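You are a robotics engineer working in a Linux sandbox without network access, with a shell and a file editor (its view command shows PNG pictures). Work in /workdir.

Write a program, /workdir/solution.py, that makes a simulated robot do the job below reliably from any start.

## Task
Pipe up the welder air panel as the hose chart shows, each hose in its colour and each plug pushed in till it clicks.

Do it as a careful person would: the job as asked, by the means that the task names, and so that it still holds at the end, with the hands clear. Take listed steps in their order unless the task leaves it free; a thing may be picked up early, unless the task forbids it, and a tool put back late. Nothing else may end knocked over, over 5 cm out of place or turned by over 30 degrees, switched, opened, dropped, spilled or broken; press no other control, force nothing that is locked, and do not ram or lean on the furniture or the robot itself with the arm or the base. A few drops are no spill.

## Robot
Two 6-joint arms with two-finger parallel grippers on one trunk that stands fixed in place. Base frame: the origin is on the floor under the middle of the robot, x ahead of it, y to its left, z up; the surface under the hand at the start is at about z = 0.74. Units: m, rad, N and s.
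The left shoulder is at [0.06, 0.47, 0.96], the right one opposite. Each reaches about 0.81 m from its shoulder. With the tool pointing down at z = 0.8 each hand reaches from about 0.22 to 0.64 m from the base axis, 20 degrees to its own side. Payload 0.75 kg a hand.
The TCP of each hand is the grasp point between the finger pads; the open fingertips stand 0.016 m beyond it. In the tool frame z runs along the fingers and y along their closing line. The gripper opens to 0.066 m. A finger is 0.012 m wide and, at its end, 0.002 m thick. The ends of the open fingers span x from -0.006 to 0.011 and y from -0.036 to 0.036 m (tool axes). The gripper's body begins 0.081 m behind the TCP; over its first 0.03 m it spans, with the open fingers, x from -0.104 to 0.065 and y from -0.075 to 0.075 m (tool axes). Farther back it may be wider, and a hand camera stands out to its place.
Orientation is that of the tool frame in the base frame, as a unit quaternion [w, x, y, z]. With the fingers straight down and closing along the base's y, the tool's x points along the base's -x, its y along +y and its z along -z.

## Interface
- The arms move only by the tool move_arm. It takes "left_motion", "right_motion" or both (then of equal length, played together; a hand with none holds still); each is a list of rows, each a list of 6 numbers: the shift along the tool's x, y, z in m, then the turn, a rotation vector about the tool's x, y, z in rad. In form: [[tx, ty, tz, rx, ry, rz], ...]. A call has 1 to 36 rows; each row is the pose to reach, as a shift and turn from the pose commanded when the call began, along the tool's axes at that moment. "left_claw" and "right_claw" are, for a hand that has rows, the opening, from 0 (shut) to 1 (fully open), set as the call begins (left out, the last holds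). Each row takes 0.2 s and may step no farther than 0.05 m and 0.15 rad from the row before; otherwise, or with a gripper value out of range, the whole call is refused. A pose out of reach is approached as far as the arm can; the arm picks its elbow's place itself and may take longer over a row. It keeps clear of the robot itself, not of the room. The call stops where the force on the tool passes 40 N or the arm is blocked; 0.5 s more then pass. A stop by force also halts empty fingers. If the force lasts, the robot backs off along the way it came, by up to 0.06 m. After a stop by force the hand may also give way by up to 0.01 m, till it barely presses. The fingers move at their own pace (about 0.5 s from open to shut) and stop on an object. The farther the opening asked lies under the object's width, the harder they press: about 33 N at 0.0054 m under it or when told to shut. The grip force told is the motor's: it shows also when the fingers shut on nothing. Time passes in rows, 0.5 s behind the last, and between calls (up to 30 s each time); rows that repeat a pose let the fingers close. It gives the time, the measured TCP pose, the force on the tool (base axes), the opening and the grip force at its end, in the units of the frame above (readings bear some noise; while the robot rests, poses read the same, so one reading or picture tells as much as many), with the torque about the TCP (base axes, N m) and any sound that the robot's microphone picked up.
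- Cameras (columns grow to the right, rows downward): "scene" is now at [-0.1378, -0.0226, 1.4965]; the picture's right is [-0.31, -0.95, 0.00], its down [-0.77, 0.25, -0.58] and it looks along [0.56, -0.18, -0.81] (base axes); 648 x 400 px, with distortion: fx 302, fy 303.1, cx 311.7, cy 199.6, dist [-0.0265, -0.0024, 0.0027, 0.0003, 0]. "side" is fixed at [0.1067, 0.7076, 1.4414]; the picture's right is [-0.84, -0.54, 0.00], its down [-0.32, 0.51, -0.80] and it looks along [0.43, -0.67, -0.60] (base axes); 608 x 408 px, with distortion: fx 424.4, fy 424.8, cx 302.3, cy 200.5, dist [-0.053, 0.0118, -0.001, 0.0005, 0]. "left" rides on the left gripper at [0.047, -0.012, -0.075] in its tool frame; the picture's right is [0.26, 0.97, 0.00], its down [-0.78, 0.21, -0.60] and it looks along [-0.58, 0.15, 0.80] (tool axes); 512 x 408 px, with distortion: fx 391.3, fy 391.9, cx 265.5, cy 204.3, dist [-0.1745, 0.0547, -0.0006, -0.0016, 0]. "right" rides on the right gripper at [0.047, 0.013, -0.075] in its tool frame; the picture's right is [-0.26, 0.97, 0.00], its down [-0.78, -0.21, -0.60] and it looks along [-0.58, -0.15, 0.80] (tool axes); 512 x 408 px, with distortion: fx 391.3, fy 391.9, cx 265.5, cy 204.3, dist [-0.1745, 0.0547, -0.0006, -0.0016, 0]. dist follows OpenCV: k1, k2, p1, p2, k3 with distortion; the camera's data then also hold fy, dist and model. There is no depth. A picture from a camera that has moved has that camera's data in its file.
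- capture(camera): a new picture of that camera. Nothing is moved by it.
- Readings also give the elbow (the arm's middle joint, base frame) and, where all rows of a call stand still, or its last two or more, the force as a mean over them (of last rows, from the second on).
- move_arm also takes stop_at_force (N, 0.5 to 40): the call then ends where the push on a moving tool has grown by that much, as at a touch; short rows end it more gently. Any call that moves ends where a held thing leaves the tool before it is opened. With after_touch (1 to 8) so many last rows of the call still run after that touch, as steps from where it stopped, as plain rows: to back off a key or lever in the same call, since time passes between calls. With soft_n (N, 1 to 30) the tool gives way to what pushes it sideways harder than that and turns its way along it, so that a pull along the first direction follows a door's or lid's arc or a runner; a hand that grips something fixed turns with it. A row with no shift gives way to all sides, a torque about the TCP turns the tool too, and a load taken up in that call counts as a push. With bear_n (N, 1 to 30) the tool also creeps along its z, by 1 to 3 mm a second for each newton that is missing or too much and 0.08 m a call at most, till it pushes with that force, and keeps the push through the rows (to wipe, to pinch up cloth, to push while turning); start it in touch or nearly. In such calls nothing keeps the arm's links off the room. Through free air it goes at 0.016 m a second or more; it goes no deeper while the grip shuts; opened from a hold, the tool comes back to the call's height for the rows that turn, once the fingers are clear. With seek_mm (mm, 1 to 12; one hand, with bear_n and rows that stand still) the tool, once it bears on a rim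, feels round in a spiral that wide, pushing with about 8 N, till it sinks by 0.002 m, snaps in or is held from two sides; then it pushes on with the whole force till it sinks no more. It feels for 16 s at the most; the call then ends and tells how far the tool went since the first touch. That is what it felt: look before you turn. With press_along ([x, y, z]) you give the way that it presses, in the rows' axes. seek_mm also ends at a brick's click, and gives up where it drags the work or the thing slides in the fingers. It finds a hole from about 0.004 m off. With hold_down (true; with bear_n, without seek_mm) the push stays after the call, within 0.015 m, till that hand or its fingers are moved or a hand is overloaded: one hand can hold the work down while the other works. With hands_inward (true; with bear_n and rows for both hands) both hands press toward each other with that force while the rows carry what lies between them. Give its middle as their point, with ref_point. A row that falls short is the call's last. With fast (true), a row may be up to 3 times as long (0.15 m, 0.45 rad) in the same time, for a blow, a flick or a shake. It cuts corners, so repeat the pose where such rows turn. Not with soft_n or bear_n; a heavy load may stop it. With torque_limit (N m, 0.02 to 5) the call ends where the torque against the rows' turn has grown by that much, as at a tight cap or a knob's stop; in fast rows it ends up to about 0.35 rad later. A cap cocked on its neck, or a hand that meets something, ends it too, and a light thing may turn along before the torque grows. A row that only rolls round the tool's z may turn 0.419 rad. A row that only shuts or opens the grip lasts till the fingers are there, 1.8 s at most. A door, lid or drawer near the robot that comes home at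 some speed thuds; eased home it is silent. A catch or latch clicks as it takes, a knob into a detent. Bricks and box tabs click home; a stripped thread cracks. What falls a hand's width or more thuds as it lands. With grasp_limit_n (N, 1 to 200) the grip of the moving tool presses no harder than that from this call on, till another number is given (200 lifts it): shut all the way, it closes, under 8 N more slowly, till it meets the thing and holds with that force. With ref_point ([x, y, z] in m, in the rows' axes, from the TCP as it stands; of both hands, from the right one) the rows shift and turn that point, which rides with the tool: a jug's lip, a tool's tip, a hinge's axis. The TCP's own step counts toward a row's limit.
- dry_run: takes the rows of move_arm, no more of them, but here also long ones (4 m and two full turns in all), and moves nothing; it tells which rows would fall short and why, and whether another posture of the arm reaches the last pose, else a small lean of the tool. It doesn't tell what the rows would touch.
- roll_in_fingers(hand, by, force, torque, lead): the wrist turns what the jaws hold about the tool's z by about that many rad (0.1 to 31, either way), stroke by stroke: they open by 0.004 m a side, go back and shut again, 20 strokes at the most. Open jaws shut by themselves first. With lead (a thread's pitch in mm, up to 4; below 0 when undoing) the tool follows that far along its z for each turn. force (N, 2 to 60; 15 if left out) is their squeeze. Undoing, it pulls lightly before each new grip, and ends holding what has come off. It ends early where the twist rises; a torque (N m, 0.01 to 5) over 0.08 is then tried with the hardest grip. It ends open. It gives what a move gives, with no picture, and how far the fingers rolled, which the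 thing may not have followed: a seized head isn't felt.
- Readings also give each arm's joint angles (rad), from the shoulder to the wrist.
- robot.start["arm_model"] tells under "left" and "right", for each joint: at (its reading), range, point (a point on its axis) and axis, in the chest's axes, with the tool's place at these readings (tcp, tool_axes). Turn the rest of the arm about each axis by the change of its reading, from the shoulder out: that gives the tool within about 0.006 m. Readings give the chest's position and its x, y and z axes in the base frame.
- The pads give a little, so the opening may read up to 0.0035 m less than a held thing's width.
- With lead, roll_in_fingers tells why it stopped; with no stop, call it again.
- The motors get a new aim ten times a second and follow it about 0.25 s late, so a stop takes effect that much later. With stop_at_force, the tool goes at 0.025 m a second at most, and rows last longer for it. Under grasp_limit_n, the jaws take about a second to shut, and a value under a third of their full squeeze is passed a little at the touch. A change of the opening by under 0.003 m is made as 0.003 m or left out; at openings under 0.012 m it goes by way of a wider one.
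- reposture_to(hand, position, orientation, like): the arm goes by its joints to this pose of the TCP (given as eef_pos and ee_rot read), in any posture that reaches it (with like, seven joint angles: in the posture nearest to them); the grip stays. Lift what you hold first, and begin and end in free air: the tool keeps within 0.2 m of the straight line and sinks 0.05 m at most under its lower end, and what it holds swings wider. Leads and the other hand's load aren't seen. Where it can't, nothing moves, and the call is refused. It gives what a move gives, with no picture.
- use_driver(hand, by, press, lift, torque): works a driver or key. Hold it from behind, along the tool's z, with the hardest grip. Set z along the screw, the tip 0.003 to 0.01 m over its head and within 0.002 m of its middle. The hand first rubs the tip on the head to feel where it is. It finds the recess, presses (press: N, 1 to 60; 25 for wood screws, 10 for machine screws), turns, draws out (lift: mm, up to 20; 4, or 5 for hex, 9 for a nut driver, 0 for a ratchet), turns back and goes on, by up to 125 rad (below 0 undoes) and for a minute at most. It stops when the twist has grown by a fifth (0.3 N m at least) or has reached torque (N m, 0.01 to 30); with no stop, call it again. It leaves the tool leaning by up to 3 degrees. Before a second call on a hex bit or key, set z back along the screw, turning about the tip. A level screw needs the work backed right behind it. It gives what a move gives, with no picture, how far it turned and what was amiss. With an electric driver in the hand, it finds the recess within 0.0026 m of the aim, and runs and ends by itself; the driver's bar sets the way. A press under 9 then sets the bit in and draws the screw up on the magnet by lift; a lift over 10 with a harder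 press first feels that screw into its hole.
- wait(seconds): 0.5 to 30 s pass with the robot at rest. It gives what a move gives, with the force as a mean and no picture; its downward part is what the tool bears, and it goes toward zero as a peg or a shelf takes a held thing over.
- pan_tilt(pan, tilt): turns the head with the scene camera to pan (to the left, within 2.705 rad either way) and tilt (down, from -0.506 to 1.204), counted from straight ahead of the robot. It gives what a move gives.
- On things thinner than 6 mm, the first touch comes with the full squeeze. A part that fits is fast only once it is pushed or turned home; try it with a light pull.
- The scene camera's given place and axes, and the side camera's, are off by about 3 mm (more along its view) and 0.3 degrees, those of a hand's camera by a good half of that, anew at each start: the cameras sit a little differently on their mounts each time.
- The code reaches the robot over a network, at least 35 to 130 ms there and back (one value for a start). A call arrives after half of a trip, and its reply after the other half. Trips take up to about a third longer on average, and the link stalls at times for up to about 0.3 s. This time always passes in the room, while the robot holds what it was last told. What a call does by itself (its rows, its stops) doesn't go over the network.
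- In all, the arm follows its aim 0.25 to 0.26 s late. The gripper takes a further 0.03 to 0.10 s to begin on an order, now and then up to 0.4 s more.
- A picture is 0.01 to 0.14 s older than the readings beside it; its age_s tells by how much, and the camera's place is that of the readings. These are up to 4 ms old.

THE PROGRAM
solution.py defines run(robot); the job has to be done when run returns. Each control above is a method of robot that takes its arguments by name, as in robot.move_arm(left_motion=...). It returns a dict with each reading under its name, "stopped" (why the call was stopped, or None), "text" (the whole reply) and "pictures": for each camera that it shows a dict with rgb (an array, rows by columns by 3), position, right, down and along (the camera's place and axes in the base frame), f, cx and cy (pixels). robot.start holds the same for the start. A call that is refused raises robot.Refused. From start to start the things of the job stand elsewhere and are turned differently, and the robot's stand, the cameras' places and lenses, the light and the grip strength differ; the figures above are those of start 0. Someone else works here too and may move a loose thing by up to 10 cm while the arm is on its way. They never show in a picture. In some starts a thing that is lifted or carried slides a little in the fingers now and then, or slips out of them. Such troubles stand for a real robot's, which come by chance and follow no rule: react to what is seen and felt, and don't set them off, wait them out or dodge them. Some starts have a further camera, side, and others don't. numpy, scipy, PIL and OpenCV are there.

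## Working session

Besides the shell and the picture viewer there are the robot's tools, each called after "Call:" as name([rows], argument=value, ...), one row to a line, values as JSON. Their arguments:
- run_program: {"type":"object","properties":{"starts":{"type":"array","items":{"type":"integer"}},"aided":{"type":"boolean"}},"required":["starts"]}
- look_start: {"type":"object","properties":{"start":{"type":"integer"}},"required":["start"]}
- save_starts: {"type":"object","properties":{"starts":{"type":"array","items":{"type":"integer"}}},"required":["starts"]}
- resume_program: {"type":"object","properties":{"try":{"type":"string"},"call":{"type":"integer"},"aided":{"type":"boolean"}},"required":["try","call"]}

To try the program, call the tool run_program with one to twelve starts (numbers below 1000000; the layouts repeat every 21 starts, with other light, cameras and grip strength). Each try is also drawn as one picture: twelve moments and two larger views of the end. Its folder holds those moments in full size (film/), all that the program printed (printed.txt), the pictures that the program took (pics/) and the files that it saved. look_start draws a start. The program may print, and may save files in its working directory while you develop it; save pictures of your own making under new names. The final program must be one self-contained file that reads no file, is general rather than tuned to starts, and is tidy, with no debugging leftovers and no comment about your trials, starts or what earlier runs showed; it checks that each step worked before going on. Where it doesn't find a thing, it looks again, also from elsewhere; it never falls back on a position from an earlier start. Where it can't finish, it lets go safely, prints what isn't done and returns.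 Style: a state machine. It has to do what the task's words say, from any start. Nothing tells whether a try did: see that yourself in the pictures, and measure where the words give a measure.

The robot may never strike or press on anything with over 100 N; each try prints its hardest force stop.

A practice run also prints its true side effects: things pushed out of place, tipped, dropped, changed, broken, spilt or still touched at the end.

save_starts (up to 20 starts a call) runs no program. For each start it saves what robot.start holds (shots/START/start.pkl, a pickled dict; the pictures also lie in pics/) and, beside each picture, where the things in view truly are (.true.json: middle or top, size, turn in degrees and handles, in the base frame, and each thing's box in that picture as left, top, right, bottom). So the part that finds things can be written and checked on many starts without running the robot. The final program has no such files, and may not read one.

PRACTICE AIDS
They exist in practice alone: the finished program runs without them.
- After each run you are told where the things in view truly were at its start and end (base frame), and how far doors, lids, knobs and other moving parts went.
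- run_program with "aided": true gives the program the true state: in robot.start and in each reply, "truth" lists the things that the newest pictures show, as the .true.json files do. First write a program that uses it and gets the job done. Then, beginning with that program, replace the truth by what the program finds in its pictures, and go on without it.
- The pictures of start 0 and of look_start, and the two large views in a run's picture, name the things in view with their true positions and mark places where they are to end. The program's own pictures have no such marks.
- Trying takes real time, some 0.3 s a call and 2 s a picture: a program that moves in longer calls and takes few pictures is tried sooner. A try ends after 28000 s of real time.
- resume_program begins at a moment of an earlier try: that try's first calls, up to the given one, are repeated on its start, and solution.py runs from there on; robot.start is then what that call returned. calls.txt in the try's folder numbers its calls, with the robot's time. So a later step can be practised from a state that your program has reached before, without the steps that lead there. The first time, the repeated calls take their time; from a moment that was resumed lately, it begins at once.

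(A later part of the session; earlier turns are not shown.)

```bash
cd /workdir; cat src/d_plan.py
```

```text
# ---------------------------------------------------------------- planning a grasp

# The point of a plug's axis by which it is held, and where that lies in tool axes.
GRIP_STATION, GRIP = -7 * MM, np.array([2 * MM, 0, 12.4 * MM])
# The fingers' opening around a plug, the same in a tight spot, and what it reads when they press on the sleeve.
GRIP_OPENING, TIGHT_OPENING, GRIP_GAP = 27 * MM, 21 * MM, 14.5 * MM
# The height of a plug's axis as it is carried over the others.
CARRY_Z = TABLE_Z + 85 * MM
RIGID = 2.0


def hold(axis, tilt, roll=0.0):
    """The tool's axes over a thing that points along axis, the fingers leaning forward by tilt."""
    return upright(axis) @ turn([roll, 0, 0]) @ turn([0, -tilt, 0]) @ np.diag([-1.0, 1, -1])


def backed(tool, distance):
    return shifted(tool, -distance * tool[:3, 2])


def grip_pose(plug, tilt, roll=0.0, skew=0.0):
    axes = turn(UP * skew) @ hold(plug.axis, tilt, roll)
    return pose(axes, plug.at(GRIP_STATION) - axes @ GRIP)


def port_pose(panel, port, held, depth, roll):
    """The tool's pose that has the held plug on the port's axis, its tip this deep inside."""
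    axes = panel.frame[:3, :3] @ turn([roll, 0, 0]) @ held.axes().T
    return pose(axes, panel.ports[port] + depth * panel.inward - axes @ held.at(TIP))


def park_pose(arm):
    return pose(hold(AHEAD, 0), (0.30, 0.47 * arm.side, 0.97))


def raised(arm, tool, height, branch):
    """The tool's pose at this height, its wrist drawn toward the shoulder as far as the arm's reach demands."""
    high = shifted(tool, (height - tool[2, 3]) * UP)
    away = unit((high[:3, 3] - arm.chain.shoulder) * [1, 1, 0])
    options = [pose(turn(lean * np.cross(away, UP)) @ high[:3, :3], high[:3, 3] - 0.25 * lean * away)
               for lean in np.arange(0, 0.55, 0.06)]
    costs = [strain(arm, [option], branch) + 2 * index for index, option in enumerate(options)]
    return options[np.argmin(costs)] if min(costs) < np.inf else tool


def view_pose(arm, point, distance, yaw=0.0):
    """An easy pose from which the hand's camera sees a point from this distance, after what it costs."""
    sight = place(arm.mount, distance * unit(np.array([0, -0.16, 1])))
    options = []
    for tilt, roll in itertools.product((-0.2, 0, 0.2), np.linspace(-0.45, 0.45, 7)):
        axes = hold(heading(yaw), tilt, roll)
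        tool = pose(axes, point - axes @ sight)
        options.append((strain(arm, [tool], 1) + (tilt / 0.2) ** 2 + (roll / 0.3) ** 2, tool))
    return min(options, key=lambda option: option[0])


def strain(arm, tools, branch):
    """How awkward the worst of these poses is for the arm."""
    worst = 0.0
    for tool in tools:
        joints = arm.solve(tool, branch)
        if joints is None:
            return np.inf
        excess = [(0.5 - abs(joints[4])) / 0.12, (1.15 - joints[2]) / 0.22, (abs(joints[3]) - 1.7) / 0.4,
                  (abs(joints[5]) - 2.4) / 0.3, (joints[1] - 1.05) / 0.08, (joints[2] - 2.6) / 0.15,
                  (tool[2, 3] < 0.87) * (0.25 - backed(tool, 0.1)[0, 3]) / 0.01, (0.24 - tool[0, 3]) / 0.01]
        worst = max(worst, np.sum(np.maximum(excess, 0) ** 2))
    return worst


def balls(points, radius, weight):
    """Obstacles as rows of (x, y, z, radius, how bad a touch is)."""
    return np.column_stack([points, np.tile([radius, weight], (len(points), 1))])


def panel_balls(panel):
    profile = [(0, -0.03), (0, -0.015), (0, 0), (0, 0.015), (0, 0.03), (0, 0.048), (0.008, 0.065), (0.008, 0.083),
               (0.008, 0.1), (0.03, 0.1), (0.06, 0.1), (0.13, 0.15), (0.13, 0.2), (0.13, 0.25)]
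    points = [(x, y, z) for x, z in profile for y in np.arange(-0.385, 0.386, 0.007)]
    return balls(place(panel.frame, points), 0.0, RIGID)


def plug_balls(plug, seated):
    body = balls([plug.at(along * MM) for along in (-15, -8, 0, 8)], PLUG_RADIUS, RIGID if seated else 0.8)
    lengths = np.arange(-24, -85, -6) * MM
    strand = plug.seam + lengths[:, None] * plug.axis
    strand[:, 2] = np.maximum(strand[:, 2] - 5 * (lengths - BOOT_END) ** 2, TABLE_Z + 3 * MM)
    return np.vstack([body, balls(strand, 3.5 * MM, 0.25)])


def crowding(tool, opening, obstacles):
    """How badly the gripper meets the obstacles, or catches them, when it closes on a plug from this opening."""
    x, y, z = ((obstacles[:, :3] - tool[:3, 3]) @ tool[:3, :3]).T
    y, rise = np.abs(y), np.clip((17 * MM - z) / (67 * MM), 0, 1.5)
    fingers = np.max([-3 * MM - 19 * MM * rise - x, x - 7 * MM - 13 * MM * rise, z - 17 * MM,
                      y - opening / 2 - 1.5 * MM - 28.5 * MM * rise], axis=0)
    body = np.max([-0.104 - x, x - 0.065, y - 0.075, z + 0.081], axis=0)
    clearance = np.minimum(fingers, body) - obstacles[:, 3]
    if np.any((clearance < 0.5 * MM) & (obstacles[:, 4] >= RIGID)):
        return np.inf
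    caught = np.sum((fingers < 2 * MM) & (y < opening / 2))
    touches = obstacles[:, 4] * (np.clip(4 * MM - clearance, 0, 9 * MM) / (2.5 * MM)) ** 2
    return np.max(touches, initial=0) + 4 * min(caught, 5)


def plan_insertion(arm, branch, held, panel, port, obstacles):
    """The best roll about the port's axis with which to push the held plug in, after its cost."""
    options = []
    for roll in np.linspace(-0.48, 0.48, 9):
        ready, home = (port_pose(panel, port, held, depth, roll) for depth in (-0.03, SEATED_DEPTH))
        cost = strain(arm, [ready, home, backed(home, 0.04)], branch) + (roll / 0.25) ** 2
        options.append((cost + crowding(home, TIGHT_OPENING, obstacles) if cost < np.inf else cost, roll))
    return min(options)


class Grasp(typing.NamedTuple):
    """A way to take a plug; skew turns the fingers from its heading, and they turn it along as they close.

    With a leash, the fingers take the hose that far behind the sleeve, as if a plug lay there.
    """

    cost: float
    arm: Arm
    branch: int
    tilt: float
    roll: float
    skew: float
    opening: float
    target: Plug
    leash: float = 0.0

    @property
    def on_bench(self):
        return bool(self.target.at(GRIP_STATION)[2] < REST_Z + 6 * MM)

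    def pose(self):
        """The tool's pose; on the bench, the fingertips go down to just over it."""
        tool = grip_pose(self.target, self.tilt, self.roll, self.skew)
        if not self.on_bench:
            return tool
        tips = [place(tool, (FINGER + [0, self.opening / 2, 0]) * [1, side, 1])[:, 2].min() for side in (-1, 1)]
        return shifted(tool, (TABLE_Z + 1.2 * MM - min(tips)) * UP)

    def costed(self, obstacles):
        """The same, with the cost of the arm's posture and of what is in the way."""
        tool = self.pose()
        cost = self.cost + crowding(tool, self.opening, obstacles)
        if cost < np.inf:
            cost += strain(self.arm, [tool, backed(tool, 0.04), shifted(tool, 0.07 * UP)], self.branch)
        return self._replace(cost=cost)


def plan_grasps(arms, plug, panel, port, obstacles):
    """The ways to take the plug, each costed together with pushing it into its port."""
    lying = plug.seam[2] < TABLE_Z + 3 * PLUG_RADIUS
    rolls = np.linspace(-1, 1, 5) * (0.12 if lying else 0.48)
    skews = (0,) if panel.depth(plug, port) > 0 else (0, -0.2, 0.2, -0.4, 0.4, -0.6, 0.6)
    nearby = obstacles[np.linalg.norm(obstacles[:, :2] - plug.seam[:2], axis=1) < 0.2]
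    grasps = []
    for arm, branch, tilt in itertools.product(arms, (1, -1), np.arange(0.25, 0.86, 0.1)):
        held = plug.moved(np.linalg.inv(grip_pose(plug, tilt)))
        cost = min(plan_insertion(arm, branch, held, panel, port, obstacles)[0], 16)
        cost += ((tilt - 0.58) / 0.17) ** 2 + (branch < 0)
        for roll, skew, opening in itertools.product(rolls, skews, (GRIP_OPENING, TIGHT_OPENING)):
            extra = (roll / rolls[-1]) ** 2 + (skew / 0.17) ** 2 + 1.5 * (opening < GRIP_OPENING)
            grasps.append(Grasp(cost + extra, arm, branch, tilt, roll, skew, opening + 0.025 * abs(skew), plug).costed(nearby))
    return grasps


def hose_target(colour, point, yaw):
    """The plug that the fingers would take if it lay in place of this point of a hose."""
    return Plug(colour, np.append(point[:2], REST_Z) - GRIP_STATION * heading(yaw), heading(yaw))


def plan_leashes(arms, plug, strand, length, obstacles):
    """The ways to take the traced hose behind a plug, best about this far from the boot."""
    nearby = obstacles[np.linalg.norm(obstacles[:, :2] - plug.seam[:2], axis=1) < 0.28]
    grasps = []
    for index, (*point, yaw, ridge) in list(enumerate(strand, 1))[2:]:
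        target, along = hose_target(plug.colour, point, yaw), index * HOSE_STEP
        for arm, tilt, skew in itertools.product(arms, (0, 0.25, 0.5), (0, -0.4, 0.4)):
            cost = ((along - length) / 0.025) ** 2 + (tilt / 0.3) ** 2 + (skew / 0.3) ** 2 + 20 * (ridge < 0.25)
            leash = along + GRIP_STATION - BOOT_END
            grasps.append(Grasp(cost, arm, 1, tilt, 0.0, skew, GRIP_OPENING, target, leash).costed(nearby))
    return grasps


def holding(held, plug, lift=0.0):
    """The tool's pose that has the held plug this far over the place of another."""
    axes = upright(plug.axis) @ held.axes().T
    return pose(axes, plug.seam + lift * UP - axes @ held.seam)


def relay_path(arm, held, panel, goal, landing):
    """The poses that lift a hose clear of the bench, and lay it down with its plugs at goal and landing.

    The other plug hangs below and comes down first; the hand then draws back and aside.
    """
    plug, lane = held.moved(arm.tool), panel.local(np.array([landing.seam, goal.seam]))
    spots = [Plug(plug.colour, plug.seam - (panel.local(plug.seam)[0] + 0.1) * panel.inward, plug.axis)]
    spots += [lying(panel, plug.colour, lane[1, 0] + ahead, lane[0, 1] + aside * (lane[1, 1] - lane[0, 1]))
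              for ahead, aside in ((0.07, -0.5), (0.08, -0.5), (0.06, 0.1), (0.03, 1), (0, 1.1))]
    tools = [holding(held, spot, lift) for spot, lift in zip(spots, (RELAY_LIFT, RELAY_LIFT, 0.175, 0.125, 0.065, 5 * MM))]
    return [shifted(arm.tool, 0.04 * UP)] + [raised(arm, tool, tool[2, 3], 1) for tool in tools[:3]] + tools[3:]


# ---------------------------------------------------------------- planning the order

# The lanes in which a hose may be laid out of the way, how far from the panel its plugs then lie,
# how far behind the boot it is held for that, and how high it is lifted.
LANES, LANE_DISTANCE, RELAY_LEASH, RELAY_LIFT = np.arange(-0.5, 0.51, 0.04), 0.14, 0.08, 0.27


class End:
    """One end of a hose: the port that it is meant for, and what is known of its plug.

    It is fresh while nothing was moved since it was seen, and tried once it has been put into its port.
    Snags are the setbacks since its hose was last laid anew.
    """

    def __init__(self, colour, port, panel):
        self.colour, self.port, self.partner, self.view = colour, port, None, None
        self.plug = lying(panel, colour, -0.12, Panel.SIDEWAYS[port])
        self.seated = self.fresh = self.tried = False
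        self.setbacks = self.snags = self.relays = self.pushes = self.looks = 0
        self.lost = True

    def __str__(self):
        return f"{self.colour} plug for port {self.port + 1}"

    def see(self, plug, view):
        self.plug, self.view, self.lost, self.fresh = plug, view, False, True

    def set_back(self):
        self.setbacks, self.snags = self.setbacks + 1, self.snags + 1

    @property
    def expected(self):
        """Where to look for its plug: a lost one lies near the hose's other plug."""
        return self.partner.plug if self.lost and not self.partner.lost else self.plug

    @property
    def waiting(self):
        return not self.seated and self.setbacks <= PATIENCE


class Step(typing.NamedTuple):
    """How to begin a loose hose: this end's plug goes into a port or, without one, to a goal on the bench.

    The hose's other plug is expected to come to lie at landing.
    """

    end: End
    port: typing.Optional[int]
    goal: Plug
    landing: Plug
    arm: typing.Optional[Arm] = None


def lying(panel, colour, ahead, sideways, yaw=0.0):
    """A plug on the bench, placed in the panel's frame."""
    return Plug(colour, np.append(place(panel.frame, (ahead, sideways, 0))[:2], REST_Z), turn(UP * yaw) @ panel.inward)


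def trailing(panel, colour, port, spread, least=0.0):
    """How a hose's loose plug lies when it is this far to the left of the port that holds the other one."""
    distance = np.interp(abs(spread), (0.075, 0.135, 0.18), (0.028, 0.075, 0.15))
    yaw = np.sign(spread) * np.interp(abs(spread), (0.045, 0.1, 0.135, 0.18), (0, 0.52, 0.78, 1.2))
    return lying(panel, colour, -max(distance, least), Panel.SIDEWAYS[port] + spread, yaw)


def course(first, second):
    """Points of the bench over which the hose with these two plugs runs."""
    share = np.linspace(0, 1, 48)[:, None]
    weights = np.hstack([(1 - share) ** 3, 3 * (1 - share) ** 2 * share, 3 * (1 - share) * share ** 2, share ** 3])
    curves = [weights @ [first.seam, first.at(-leg), second.at(-leg), second.seam] for leg in np.arange(0.05, 0.3, 0.02)]
    curve = min(curves, key=lambda points: abs(np.linalg.norm(np.diff(points, axis=0), axis=1).sum() - HOSE_LENGTH))
    return np.vstack([first.at(TIP), first.at(BARREL_END), curve, second.at(BARREL_END), second.at(TIP)])


def closeness(points, courses, reach):
    """For each course, from 0 to 1, how near it comes to these points as seen from above."""
    gaps = cdist(points[:, :2], np.vstack(courses)[:, :2]).min(0).reshape(len(courses), -1).min(1)
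    return np.clip(1 - gaps / reach, 0, 1) ** 2


def body(plug):
    return np.linspace(plug.at(SLEEVE_END), plug.at(TIP), 6)


def postures(arms, plug, rolls=(0.08,)):
    """The strain of holding the plug, for each of the arms' usual ways to do so, with the best of these rolls."""
    return np.array([min(strain(arm, [grip_pose(plug, tilt, -arm.side * roll)], branch) + (roll / 0.3) ** 2 for roll in rolls)
                     + (branch < 0) for arm in arms for tilt in (0.4, 0.6, 0.8) for branch in (1, -1)])


def port_postures(arms, panel, port):
    return postures(arms, panel.seated(None, port), (-0.3, 0, 0.24, 0.48))


def leash_strain(arm, plug, lifts):
    """The strain of holding the hose behind a plug at these heights."""
    tools = [grip_pose(plug.moved(pose(position=(BOOT_END - length) * plug.axis)), tilt)
             for length in (0.045, RELAY_LEASH) for tilt in (0, 0.35)]
    return min(strain(arm, [shifted(tool, lift * UP) for lift in lifts], 1) for tool in tools)


def stretch(first, second):
    """How awkward it is to bring a plug from one place to another, from the postures at both."""
    return min(np.maximum(first, second).min(), 25)


class Planner:
    """Plans the order of the loose hoses, and which of them are first laid into another lane.

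    A piped hose hovers over the bench, so no plug may come to be taken from under or close beside one.
    Each hose has a lie: its present one, or a lane. A choice names the lie of every loose hose.
    """

    def __init__(self, ends, panel, arms):
        self.panel, self.arms = panel, arms
        hoses = [(end, end.partner) for end in ends if end.port < end.partner.port]
        self.hoses = [hose for hose in hoses if all(end.waiting for end in hose)]
        self.lies = [[end.plug for end in hose] for hose in self.hoses]
        self.lies += [[lying(panel, None, -LANE_DISTANCE, lane + side * 0.025) for side in (1, -1)] for lane in LANES]
        piped = [[panel.seated(end.colour, end.port) for end in hose] for hose in self.hoses]
        piped += [[end.plug for end in hose] for hose in hoses if hose not in self.hoses]
        self.courses = [course(*plugs) for plugs in self.lies + piped]
        self.hovers = np.arange(len(self.courses)) >= len(self.lies)
        self.fixed = np.arange(len(self.lies) + len(self.hoses), len(self.courses))
        self.overlaps = np.array([closeness(points, self.courses, 0.04) for points in self.courses])
        self.in_port = [port_postures(arms, panel, port) for port in range(len(panel.ports))]
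        self.in_lie = [[postures(arms, plug) for plug in lie] for lie in self.lies]
        self.on_leash = [[{arm: leash_strain(arm, plug, (0, 0.04 if plug.colour else 0.15)) for arm in arms} for plug in lie]
                         for lie in self.lies]
        self.trailing, self.routes, self.relay, self.order = map(functools.cache, (self.trailing, self.routes, self.relay, self.order))

    def trailing(self, port, spread):
        plug = trailing(self.panel, None, port, spread)
        return plug, postures(self.arms, plug), closeness(body(plug), self.courses, 0.085)

    def side(self, lie, first):
        """To which side of this one of its plugs the other one lies: 1 for left, -1 for right."""
        plug, other = self.lies[lie][first], self.lies[lie][1 - first]
        return 1 if (other.seam - plug.seam) @ upright(plug.axis)[:, 1] > 0 else -1

    def routes(self, index, lie):
        """The ways to begin a hose from a lie: steps, their own costs, and what each other course adds to them.

        The legs must not cross. The other plug slides forward in its lane, unless the hose draws it along.
        """
        steps, costs, tables, panel = [], [], [], self.panel
        for first, end in enumerate(self.hoses[index]):
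            plug, other, side = self.lies[lie][first], self.lies[lie][1 - first], self.side(lie, first)
            port, other_port = sorted((end.port, end.partner.port))[::-side]
            apart = side * (other.seam - panel.ports[port]) @ panel.left
            landing, on_landing, beside = self.trailing(port, side * np.interp(apart, (0, 0.2), (0.04, 0.13)).round(2))
            steps.append(Step(end, port, panel.seated(end.colour, port), Plug(end.colour, landing.seam, landing.axis)))
            cramped = np.clip(2 - np.linalg.norm(plug.seam - other.seam) / 0.017, 0, 1)
            costs.append(stretch(self.in_lie[lie][first], self.in_port[port])
                         + stretch(on_landing, self.in_port[other_port])
                         + np.interp(apart, (-0.05, 0.025, 0.06, 0.13, 0.25, 0.5), (12, 4, 1.5, 0, 0, 10))
                         + (lie == index) * (3 * end.snags + 2 * end.lost + 4 * cramped))
            sweep = np.linspace(other.seam, landing.seam, 12)
            tables.append(closeness(body(plug), self.courses, 0.055) * np.where(self.hovers, 18, 5)
                          + beside * np.where(self.hovers, 14, 3)
                          + closeness(sweep, self.courses, 0.03) * np.where(self.hovers, 4, 2)
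                          + self.overlaps[lie] * np.where(self.hovers, 2, 1))
        return steps, np.array(costs), np.array(tables)

    def relay(self, index, lie):
        """The best way to lay a hose into a lane, after its cost."""
        options = []
        for (first, end), arm in itertools.product(enumerate(self.hoses[index]), self.arms):
            second = int(self.side(index, first) > 0)
            goal, landing = (Plug(end.colour, self.lies[lie][k].seam, self.panel.inward) for k in (second, 1 - second))
            cost = 3 + 4 * end.relays + 0.5 * end.snags + np.linalg.norm(goal.seam - end.plug.seam) / 0.3
            cost += self.on_leash[index][first][arm] + self.on_leash[lie][second][arm]
            options.append((cost, Step(end, None, goal, landing, arm)))
        return min(options, key=lambda option: option[0])

    def order(self, choice):
        """The cost of a choice with the best order of piping, and the step that this order begins with."""
        count = len(choice)
        each, subsets = np.arange(count), np.arange(2 ** count)
        done, costs = subsets >> each[:, None] & 1, []
        for index, lie in enumerate(choice):
            _, own, table = self.routes(index, lie)
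            others = (each != index)[:, None]
            cost = table[:, choice] @ (others * (1 - done)) + table[:, len(self.lies) + each] @ (others * done)
            costs.append(np.where(done[index], np.inf, cost + (own + table[:, self.fixed].sum(1))[:, None]))
        costs, rest = np.array(costs), np.zeros(len(subsets))
        for _ in each:
            totals = costs + 0.99 * rest[subsets | 1 << each[:, None]][:, None]
            rest = np.append(totals.min((0, 1))[:-1], 0)
        index, first = np.unravel_index(totals[..., 0].argmin(), (count, 2))

        moved = each != choice
        final, present = (self.overlaps[np.ix_(choice, lies)] * (1 - np.eye(count)) for lies in (choice, each))
        clashes = final[moved].sum() + np.minimum(present, present.T)[moved].sum()
        relays = sum(self.relay(index, choice[index])[0] for index in each[moved])
        return rest[0] + relays + 5 * clashes, self.routes(index, choice[index])[0][first]

    def next_step(self):
        """Searches the choices, with one relay more each round, and gives the first step of the best."""
        count = len(self.hoses)
        best = tuple(range(count))
        beam = [best]
        for _ in range(min(count, 5)):
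            wider = {choice[:index] + (lie,) + choice[index + 1:] for choice in beam for index in range(count)
                     for lie in range(count, len(self.lies)) if self.relay(index, lie)[0] < 30}
            beam = sorted(sorted(wider), key=lambda choice: self.order(choice)[0])[:10]
            best = min([best] + beam, key=lambda choice: self.order(choice)[0])
        moved = [index for index in range(count) if best[index] != index]
        if not moved:
            return self.order(best)[1]
        index = min(moved, key=lambda index: np.delete(self.overlaps[best[index], :count], index).sum())
        return self.relay(index, best[index])[1]


def plan_rest(arm, end, panel, arms, courses, obstacles, chance):
    """A free place on the bench for the held plug of a hose whose other plug is in its port."""
    side, home = np.sign(end.partner.port - end.port), port_postures(arms, panel, end.port)
    options = []
    for spread, least in itertools.product(np.arange(-0.17, 0.18, 0.01), (0.07, 0.1, 0.13)):
        plug = trailing(panel, end.colour, end.partner.port, side * spread, least)
        tool = holding(arm.held, plug, 2 * MM)
        cost = strain(arm, [tool, shifted(tool, 0.07 * UP)], arm.branch) + crowding(tool, 0.035, obstacles)
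        cost += stretch(postures(arms, plug), home) + 16 * closeness(body(plug), courses, 0.06).sum()
        cost += np.interp(spread, (-0.04, 0, 0.05, 0.13, 0.17), (6, 10, 0, 0, 1.5)) + min(end.setbacks, 3) * chance.random()
        options.append((cost, plug))
    return min(options, key=lambda option: option[0])[1]
```

```bash
cd /workdir; cat src/e_job.py
```

```text
# ---------------------------------------------------------------- the job

class State(enum.Enum):
    READ = enum.auto()
    SURVEY = enum.auto()
    CHOOSE = enum.auto()
    FIND = enum.auto()
    APPROACH = enum.auto()
    GRASP = enum.auto()
    CARRY = enum.auto()
    ALIGN = enum.auto()
    INSERT = enum.auto()
    PUSH = enum.auto()
    RELEASE = enum.auto()
    RELAY = enum.auto()
    SET_DOWN = enum.auto()
    RECOVER = enum.auto()
    INSPECT = enum.auto()
    FINISH = enum.auto()
    DONE = enum.auto()


class Job:
    """The state machine: each state is a method that gives the next state."""

    MOST_TROUBLES = 60
    # Where the tip is aimed, as (left, up) from the hole's middle, after so many misses.
    AIMS = MM * np.array([[0, 0], [0, 0], [0, 1.2], [0, -1.2]])
    # The forces of the pushes on a plug's latch: with the first hold, and with later ones.
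    PUSHES = ((24, 32, 41), (27, 37, 48))
    # Where a plug is sought, as (ahead, left) of where it was thought to be.
    SEARCH = ((0, 0), (-0.03, 0.05), (-0.03, -0.05), (-0.13, 0), (-0.11, 0.14), (-0.11, -0.14),
              (0.02, 0.16), (0.02, -0.16), (-0.06, 0.28), (-0.06, -0.28))

    def __init__(self, robot):
        self.robot = robot
        self.arms = [Arm(robot, hand) for hand in HANDS]
        self.calibration = self.arm = self.end = self.step = self.plan = self.lead = None
        self.ends, self.views, self.roll, self.misses = [], [], 0.0, 0
        self.chance = np.random.default_rng(0)

    def run(self):
        state, troubles = State.READ, 0
        while state is not State.DONE:
            try:
                state = getattr(self, state.name.lower())()
            except (Trouble, self.robot.Refused) as trouble:
                print(f"{state.name.lower()}, {self.end or 'panel'}: {trouble}")
                troubles += 1
                if state is State.FINISH:
                    state = State.DONE
                elif state is State.READ or troubles > self.MOST_TROUBLES:
                    state = State.FINISH
                else:
                    state = State.CHOOSE if state is State.RECOVER else State.RECOVER

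    # ---- what is known

    @property
    def panel(self):
        return self.calibration.panel

    @property
    def carried(self):
        return self.arm.held.moved(self.arm.tool)

    def seated_plugs(self):
        return [self.panel.seated(end.colour, end.port) for end in self.ends if end.seated]

    def obstacles(self):
        """The panel and the plugs that the hand has to keep clear of while it works on the present end."""
        rows = [panel_balls(self.panel)] + [plug_balls(plug, True) for plug in self.seated_plugs()]
        return np.vstack(rows + [plug_balls(end.plug, False) for end in self.ends
                                 if not (end.seated or end.lost or end is self.end)])

    def others(self):
        """One end of each hose but the present one."""
        return [end for end in self.ends if end.port < end.partner.port and self.end not in (end, end.partner)]

    def strands(self):
        """The hoses of other colours around the present plug, as obstacles; those in a port may run high."""
        plug, heights = self.end.plug, {}
        middle = plug.at(-0.04)[None]
        for end in self.others():
            if end.colour != plug.colour and closeness(middle, [course(end.plug, end.partner.plug)], 0.15)[0]:
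                heights[end.colour] = np.inf if end.seated or end.partner.seated else 0.018
        return balls(find_strands(self.views, self.panel, plug.seam, heights), 0.0, 0.2)

    def look(self):
        self.views = self.views[-7:] + [self.arm.look(self.seated_plugs())]
        return self.views[-1]

    def note(self, view, colours=COLOURS):
        """Matches the plugs in a picture to the ends that are not yet seated."""
        panel = self.panel
        for colour in colours:
            ends = []
            for end in (end for end in self.ends if end.colour == colour and not end.seated):
                plug = find_in_port(view, colour, panel, end.port) if end.tried else None
                if plug is None:
                    ends.append(end)
                else:
                    end.see(plug, view)
                    end.seated = end.pushes > 1 and panel.depth(plug, end.port) > SEATED_DEPTH - 1.8 * MM
            plugs = find_plugs(view, colour, panel, [end.plug for end in ends if end.fresh]) if ends else []
            if plugs:
                gains = np.array([[plug.score - 0.45 - np.sum((plug.seam - end.expected.seam) ** 2) / (0.6 if end.lost else 0.06)
                                   for end in ends] for plug in plugs]).clip(0)
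                for row, column in zip(*linear_sum_assignment(gains, maximize=True)):
                    if gains[row, column] > 0:
                        ends[column].see(plugs[row], view)

    def tip_error(self):
        """Where the held plug's tip is from its port, as (inward, left, up)."""
        panel = self.panel
        return panel.local(self.carried.at(TIP)) - panel.local(panel.ports[self.end.port])

    def glide(self, depth):
        """Where the tip should be from its port at this depth.

        It comes in on a slope, from above and from the robot's middle, so that no joint has to turn back.
        """
        slope = 0.22 * max(-depth - 3 * MM, 0)
        return np.append(depth, self.AIMS[self.misses] + [-self.arm.side * slope, slope])

    def glide_pose(self, depth):
        tool = port_pose(self.panel, self.end.port, self.arm.held, 0, self.roll)
        return shifted(tool, self.panel.frame[:3, :3] @ self.glide(depth))

    def drawn_back(self):
        """The tool's pose with the held plug just off the bench and clear of the plugs in the ports."""
        tip = self.carried.at(TIP)
        back = max(self.panel.local(tip)[0] + 0.045, 0)
        return shifted(self.arm.tool, max(REST_Z + 5 * MM - tip[2], 0) * UP - back * self.panel.inward)

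    def check_hold(self):
        """Looks at the held plug and its port, and makes sure that the plug still sits well in the fingers."""
        if abs(self.arm.gap - GRIP_GAP) > 2 * MM:
            raise Trouble("the plug has slipped from the fingers")
        self.look()
        held, leniency = self.arm.held, self.end.setbacks / PATIENCE
        along, _, rise = (held.at(GRIP_STATION) - GRIP) @ held.axes()
        pitch = np.arctan2(held.axis[2], -held.axis[0]) - self.plan.tilt
        if held.score < 0.58 - 0.2 * leniency or rise < -3 * MM * (1 + leniency) or abs(along) > 10 * MM or abs(pitch) > 0.3:
            raise Trouble("the plug sits badly in the fingers")

    # ---- moves

    def reach(self, goal, branch=1, opening=None):
        """Takes the empty hand to a pose high over the hoses."""
        if self.arm.astray:
            self.arm.jump(self.arm.joints)
        if self.arm.branch != branch:
            self.arm.jump(self.arm.solve(goal, branch))
        self.arm.travel([goal], opening=opening)

    def use(self, arm):
        """Makes this the working arm, with the other one out of its way."""
        if self.arm not in (None, arm):
            self.reach(park_pose(self.arm))
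        self.arm = arm

    def overlook(self, point, distance, arms, yaw=0.0):
        """Brings the camera of one of these arms over a point; tells whether one gets there."""
        options = [(*view_pose(arm, point, distance, yaw), arm) for arm in arms]
        cost, goal, arm = min(options, key=lambda option: option[0] + 3 * (option[2] is not self.arm))
        if cost < np.inf:
            self.use(arm)
            self.reach(goal, opening=FULL_OPENING)
        return cost < np.inf

    def creep(self, depth):
        """Takes the held plug's tip a short step along its glide, making up for most of its error."""
        error = self.tip_error()
        shift = self.panel.frame[:3, :3] @ (self.glide(depth) - error + 0.25 * (error - self.glide(error[0])))
        if self.arm.slide(shifted(self.arm.tool, shift), self.arm.lead)["stopped"]:
            raise Trouble("the plug was stopped on its way to the port")

    def press(self, origin, depth, force, pulse=False):
        """Aims the held plug this far along the port's axis from origin, and with this force beyond that."""
        arm, inward = self.arm, self.panel.inward
        arm.slide(shifted(origin, depth * inward), self.lead + arm.give(force * inward, arm.held.at(TIP)), pulse)
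        if not arm.clicked and self.tip_error()[0] > SEATED_DEPTH + 7 * MM:
            raise Trouble("the plug gives way in the fingers")

    def mouth_pose(self):
        """The tool's pose, as it is turned now, with the held plug's tip in the port's mouth."""
        return shifted(self.arm.tool, self.panel.frame[:3, :3] @ (self.glide(0) - self.tip_error()))

    def let_go(self):
        """Opens the fingers, and draws the hand out along them and up. A plug that has clicked is seated."""
        arm, end = self.arm, self.end
        arm.grip(max(GRIP_OPENING - 3 * MM, arm.gap + 4 * MM))
        if arm.clicked and arm.held is not None:
            end.seated, end.plug = True, self.panel.seated(end.colour, end.port)
        arm.held = None
        if arm.astray:
            arm.jump(arm.joints)
        clear = backed(arm.tool, np.clip((CARRY_Z - arm.tool[2, 3]) / -arm.tool[2, 2], 0.01, 0.08))
        arm.travel([clear, raised(arm, clear, max(0.88, clear[2, 3]), arm.branch)], step=0.022)

    # ---- states

    def read(self):
        """Finds the panel and reads the chart with the head's camera."""
        for arm in self.arms:
            arm.jump(arm.solve(park_pose(arm), 1))
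        for pan, tilt in ((0.0, 0.78), (-0.1, 0.68), (0.1, 0.6), (0.0, 0.86)):
            self.robot.pan_tilt(pan=pan, tilt=tilt)
            view = View(self.robot.capture(camera="scene")["pictures"]["scene"])
            panel = find_panel(view)
            chart = None if panel is None else read_chart(view, Panel(*panel))
            if chart:
                break
        else:
            raise Trouble("the panel or its chart was not found")
        self.calibration = Calibration(panel)
        for arm in self.arms:
            arm.calibration = self.calibration
        for colour, ports in chart:
            first, second = (End(colour, port, self.panel) for port in ports)
            first.partner, second.partner = second, first
            self.ends += [first, second]
        return State.SURVEY

    def survey(self):
        """Looks over the hoses and the ports with both hands."""
        for arm, sideways in itertools.product(self.arms[::-1], (0.36, 0.2, 0.05)):
            if self.overlook(place(self.panel.frame, (-0.12, arm.side * sideways, -PORT_HEIGHT)), 0.3, [arm]):
                self.note(self.look())
        return State.CHOOSE

    def choose(self):
        """Picks the next end: that of a hose that is begun, else the first of the best plan."""
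        ends = [end for end in self.ends if end.waiting]
        begun = [end for end in ends if not end.partner.waiting or self.panel.depth(end.plug, end.port) > 0]
        self.end = self.step = None
        if not ends:
            return State.INSPECT
        if begun:
            self.end = min(begun, key=lambda end: not end.tried)
        else:
            self.step = Planner(self.ends, self.panel, self.arms).next_step()
            self.end = end = self.step.end
            if self.step.port == end.partner.port:
                end.port, end.partner.port = end.partner.port, end.port
        return State.APPROACH if self.end.fresh and self.end.looks else State.FIND

    def find(self):
        """Looks for the plug where it is thought to be, then farther and farther around, until it is seen well."""
        end, spot = self.end, self.end.expected.at(-0.04)
        end.fresh = False
        for count, shift in enumerate(self.SEARCH):
            yaw = (0, 0.5, -0.5)[end.looks % 3] + self.chance.uniform(-0.2, 0.2) * bool(end.snags)
            point = spot + np.append(shift, 0)
            point[0] = np.clip(point[0], 0.33, self.panel.middle[0] - 0.03)
            end.lost, end.looks = end.lost or count > 2, end.looks + 1
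            if self.overlook(point, 0.27, self.arms, yaw):
                self.note(self.look())
            if end.seated or end.fresh and end.plug.score > 0.68 - 0.08 * count:
                return State.CHOOSE
        raise Trouble("the plug was not found")

    def approach(self):
        """Plans the grasp, brings the hand close and measures the plug from there.

        The hose is taken instead to lay it elsewhere: by plan, or because its second plug is hard to take.
        """
        end, obstacles = self.end, np.vstack([self.obstacles(), self.strands()])
        relaying, grasps = self.step is not None and self.step.port is None, []
        if not relaying:
            grasps += plan_grasps(self.arms, end.plug, self.panel, end.port, obstacles)
        if relaying or end.partner.seated and self.panel.depth(end.plug, end.port) < 0:
            strand, length = trace_hose(end.view, end.plug, 0.1), RELAY_LEASH if relaying else 0.03
            grasps += plan_leashes([self.step.arm] if relaying else self.arms, end.plug, strand, length, obstacles)
        reluctance = -4 if end.snags > 1 else 12 + 4 * end.relays
        costs = [grasp.cost + (grasp.arm is not self.arm) + reluctance * (grasp.leash > 0) for grasp in grasps]
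        plan = grasps[np.argmin(costs + min(end.snags, 4) * self.chance.random(len(grasps)))]
        if end.looks < 2 and (plan.cost > 9 or plan.leash and not relaying):
            return State.FIND
        if plan.cost == np.inf or self.step is not None and plan.cost > 15 + 3 * end.setbacks:
            raise Trouble("there is no room for the fingers")

        self.use(plan.arm)
        arm, near = plan.arm, backed(plan.pose(), 0.04)
        high = raised(arm, backed(near, 0.03), near[2, 3] + 0.075, plan.branch)
        if arm.astray or arm.branch != plan.branch or np.linalg.norm((arm.tool - near)[:2, 3]) > 0.15:
            self.reach(raised(arm, high, high[2, 3] + 0.03, plan.branch), plan.branch)
        arm.travel([high, backed(near, 0.02), near], opening=plan.opening + 12 * MM)
        before = end.plug
        self.note(self.look(), [end.colour])
        if end.seated:
            return State.RELEASE
        if np.linalg.norm(end.plug.seam - before.seam) > 8 * MM or end.plug.axis @ before.axis < 0.97:
            raise Trouble("the plug is not where it was")
        self.plan = plan if plan.leash else plan._replace(target=end.plug)
        return State.GRASP

    def grasp(self):
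        """Goes down along the fingers and closes them on the plug's sleeve, or on its hose."""
        arm, plan, goal = self.arm, self.plan, self.plan.pose()
        self.views, arm.clicked = [], False
        for end in self.ends:
            end.fresh, end.looks = False, 0
        arm.travel([backed(goal, 0.025), backed(goal, 0.015)], step=0.016, opening=plan.opening)
        arm.feel([backed(goal, back * MM) for back in (8, 4, 1.5, -0.5) + (-2.5, -4) * plan.on_bench])
        arm.grip(0)
        if not (MM < arm.gap < 7.5 * MM if plan.leash else abs(arm.gap - GRIP_GAP) < 0.8 * MM):
            raise Trouble(f"the fingers closed to {arm.gap / MM:.1f} mm")
        held = plan.target.moved(np.linalg.inv(goal if plan.on_bench else arm.tool))
        axis = unit(held.axis * [1, 0, 1])
        arm.held = Plug(held.colour, held.at(GRIP_STATION) * [1, 0, 1] + (plan.leash - GRIP_STATION) * axis, axis)
        self.roll, self.misses = plan.roll, 0
        if plan.leash:
            return State.SET_DOWN if self.step is None else State.RELAY
        depth = self.panel.depth(plan.target, self.end.port)
        if depth > 6 * MM and self.end.setbacks % 2:
            arm.move([shifted(arm.tool, 1.5 * MM * self.panel.inward)])
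            return State.INSERT
        return State.ALIGN if depth > 0 else State.CARRY

    def carry(self):
        """Draws the plug clear, lifts it over the hoses and brings it in front of its port."""
        arm, end, panel = self.arm, self.end, self.panel
        cost, self.roll = plan_insertion(arm, arm.branch, arm.held, panel, end.port, self.obstacles())
        if cost > 12 + 3 * end.setbacks:
            return State.SET_DOWN
        clear, ready = self.drawn_back(), self.glide_pose(-0.028)
        over = shifted(ready, (CARRY_Z - panel.middle[2]) * UP - 0.012 * panel.inward)
        if self.step is not None:
            end.partner.plug = self.step.landing
        arm.travel([clear, shifted(clear, (CARRY_Z - place(clear, arm.held.seam)[2]) * UP), over, ready], step=0.024)
        self.check_hold()
        return State.ALIGN

    def align(self):
        """Runs the plug's tip up to the hole, steered by a picture that shows both."""
        self.arm.travel([self.glide_pose(-0.032), self.glide_pose(-0.018)], step=0.012)
        for depth in (-13, -9):
            self.creep(depth * MM)
        self.check_hold()
        for depth in (-6, -3.5, -1):
            self.creep(depth * MM)
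        return State.INSERT

    def insert(self):
        """Feels the tip into the hole, in short steps and with little force."""
        self.end.tried, self.lead = True, self.arm.lead
        origin, depth, force = self.mouth_pose(), self.tip_error()[0], 0
        while depth < 6.5 * MM and force <= (6 if depth < 3 * MM else 12):
            self.press(origin, depth + 3 * MM, force)
            before, depth = depth, self.tip_error()[0]
            force += 3 * (depth - before < 2 * MM)
        if depth > 4.5 * MM:
            return State.RELEASE if self.arm.clicked else State.PUSH
        if self.misses + 1 == len(self.AIMS):
            raise Trouble("the plug did not find its hole")
        self.misses += 1
        self.arm.move([self.arm.tool])
        return State.ALIGN

    def push(self):
        """Pushes the plug home, harder each time, until it clicks; one that gives no click is taken anew."""
        arm, end, origin = self.arm, self.end, self.mouth_pose()
        for force in self.PUSHES[end.pushes > 0]:
            self.press(origin, SEATED_DEPTH - 2 * MM, force, pulse=True)
            if arm.clicked:
                return State.RELEASE
        end.plug, end.pushes = self.panel.seated(end.colour, end.port), end.pushes + 1
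        end.set_back()
        return State.RELEASE

    def release(self):
        """Stops pushing and lets go."""
        self.arm.move([self.arm.tool])
        self.let_go()
        return State.CHOOSE

    def relay(self):
        """Lifts the hose clear of the bench and lays it down in its new lane."""
        arm, end, step = self.arm, self.end, self.step
        path = relay_path(arm, arm.held, self.panel, step.goal, step.landing)
        end.relays = end.partner.relays = end.relays + 1
        end.snags = end.partner.snags = 0
        arm.travel(path[:3], step=0.025)
        end.plug, end.partner.plug = step.goal, step.landing
        arm.move(path[3:], step=0.02)
        self.let_go()
        self.step = None
        return State.FIND

    def set_down(self):
        """Lays the held plug on the bench: on a free place if its hose is begun, else where it came from."""
        arm, end, panel, leash = self.arm, self.end, self.panel, self.plan.leash
        end.set_back()
        end.plug = self.plan.target
        if end.partner.seated or not self.plan.on_bench:
            courses = [course(other.plug, other.partner.plug) for other in self.others()]
            end.plug = plan_rest(arm, end, panel, self.arms, courses, self.obstacles(), self.chance)
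        clear = self.drawn_back()
        if leash:
            end.relays, end.snags = end.relays + 1, 0
            back = np.clip(arm.tool[0, 3] - 0.28, 0, leash + 0.03)
            clear = shifted(arm.tool, back * (0.4 * UP - self.plan.target.axis))
        goal = holding(arm.held, end.plug, 3 * MM)
        overhead = [shifted(tool, max(CARRY_Z + leash / 3 - tool[2, 3], 0) * UP) for tool in (clear, goal)]
        arm.move([clear, *overhead, goal], step=0.02)
        self.let_go()
        return State.CHOOSE

    def recover(self):
        """After a setback: lays down what is still held, unless it sticks in its port, and clears the hand."""
        arm, end = self.arm, self.end
        if arm.held is not None and not arm.clicked:
            end.plug = self.carried
            if arm.gap > 2 * MM and not 4.5 * MM < self.panel.depth(end.plug, end.port) < SEATED_DEPTH + 8 * MM:
                with contextlib.suppress(Trouble, self.robot.Refused):
                    return self.set_down()
        if end is not None:
            end.set_back()
            end.fresh = False
        if arm.held is not None or arm.tool[2, 3] < 0.86:
            self.let_go()
        return State.CHOOSE

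    def inspect(self):
        """Looks along the ports; where one is empty or its plug is not home, that end is taken up again."""
        for ports in np.split(np.arange(len(self.panel.ports)), 4)[::self.arm.side]:
            doubts = [end for end in self.ends if end.seated and end.port in ports]
            for yaw in (0, 0.3, -0.3):
                if doubts and self.overlook(np.mean([end.plug.seam for end in doubts], axis=0), 0.22, self.arms, yaw):
                    view = self.look()
                    view.open = view.bare
                    plugs = [find_in_port(view, end.colour, self.panel, end.port) for end in doubts]
                    doubts = [end for end, plug in zip(doubts, plugs)
                              if plug is None or self.panel.depth(plug, end.port) < SEATED_DEPTH - 2.6 * MM]
            for end in doubts:
                end.seated = end.fresh = False
                end.set_back()
        self.views = []
        return State.CHOOSE if any(end.waiting for end in self.ends) else State.FINISH

    def finish(self):
        """Tells what is left undone, and parks the hand."""
        for end in self.ends:
            if not end.seated:
                print(f"Not done: the {end} is not plugged in.")
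        if not self.ends:
            print("Not done: no hose is plugged in.")
        if self.arm is not None:
            if self.arm.tool[2, 3] < 0.86 or self.arm.held is not None:
                self.let_go()
            self.reach(park_pose(self.arm), opening=FULL_OPENING)
        return State.DONE


def run(robot):
    Job(robot).run()
```

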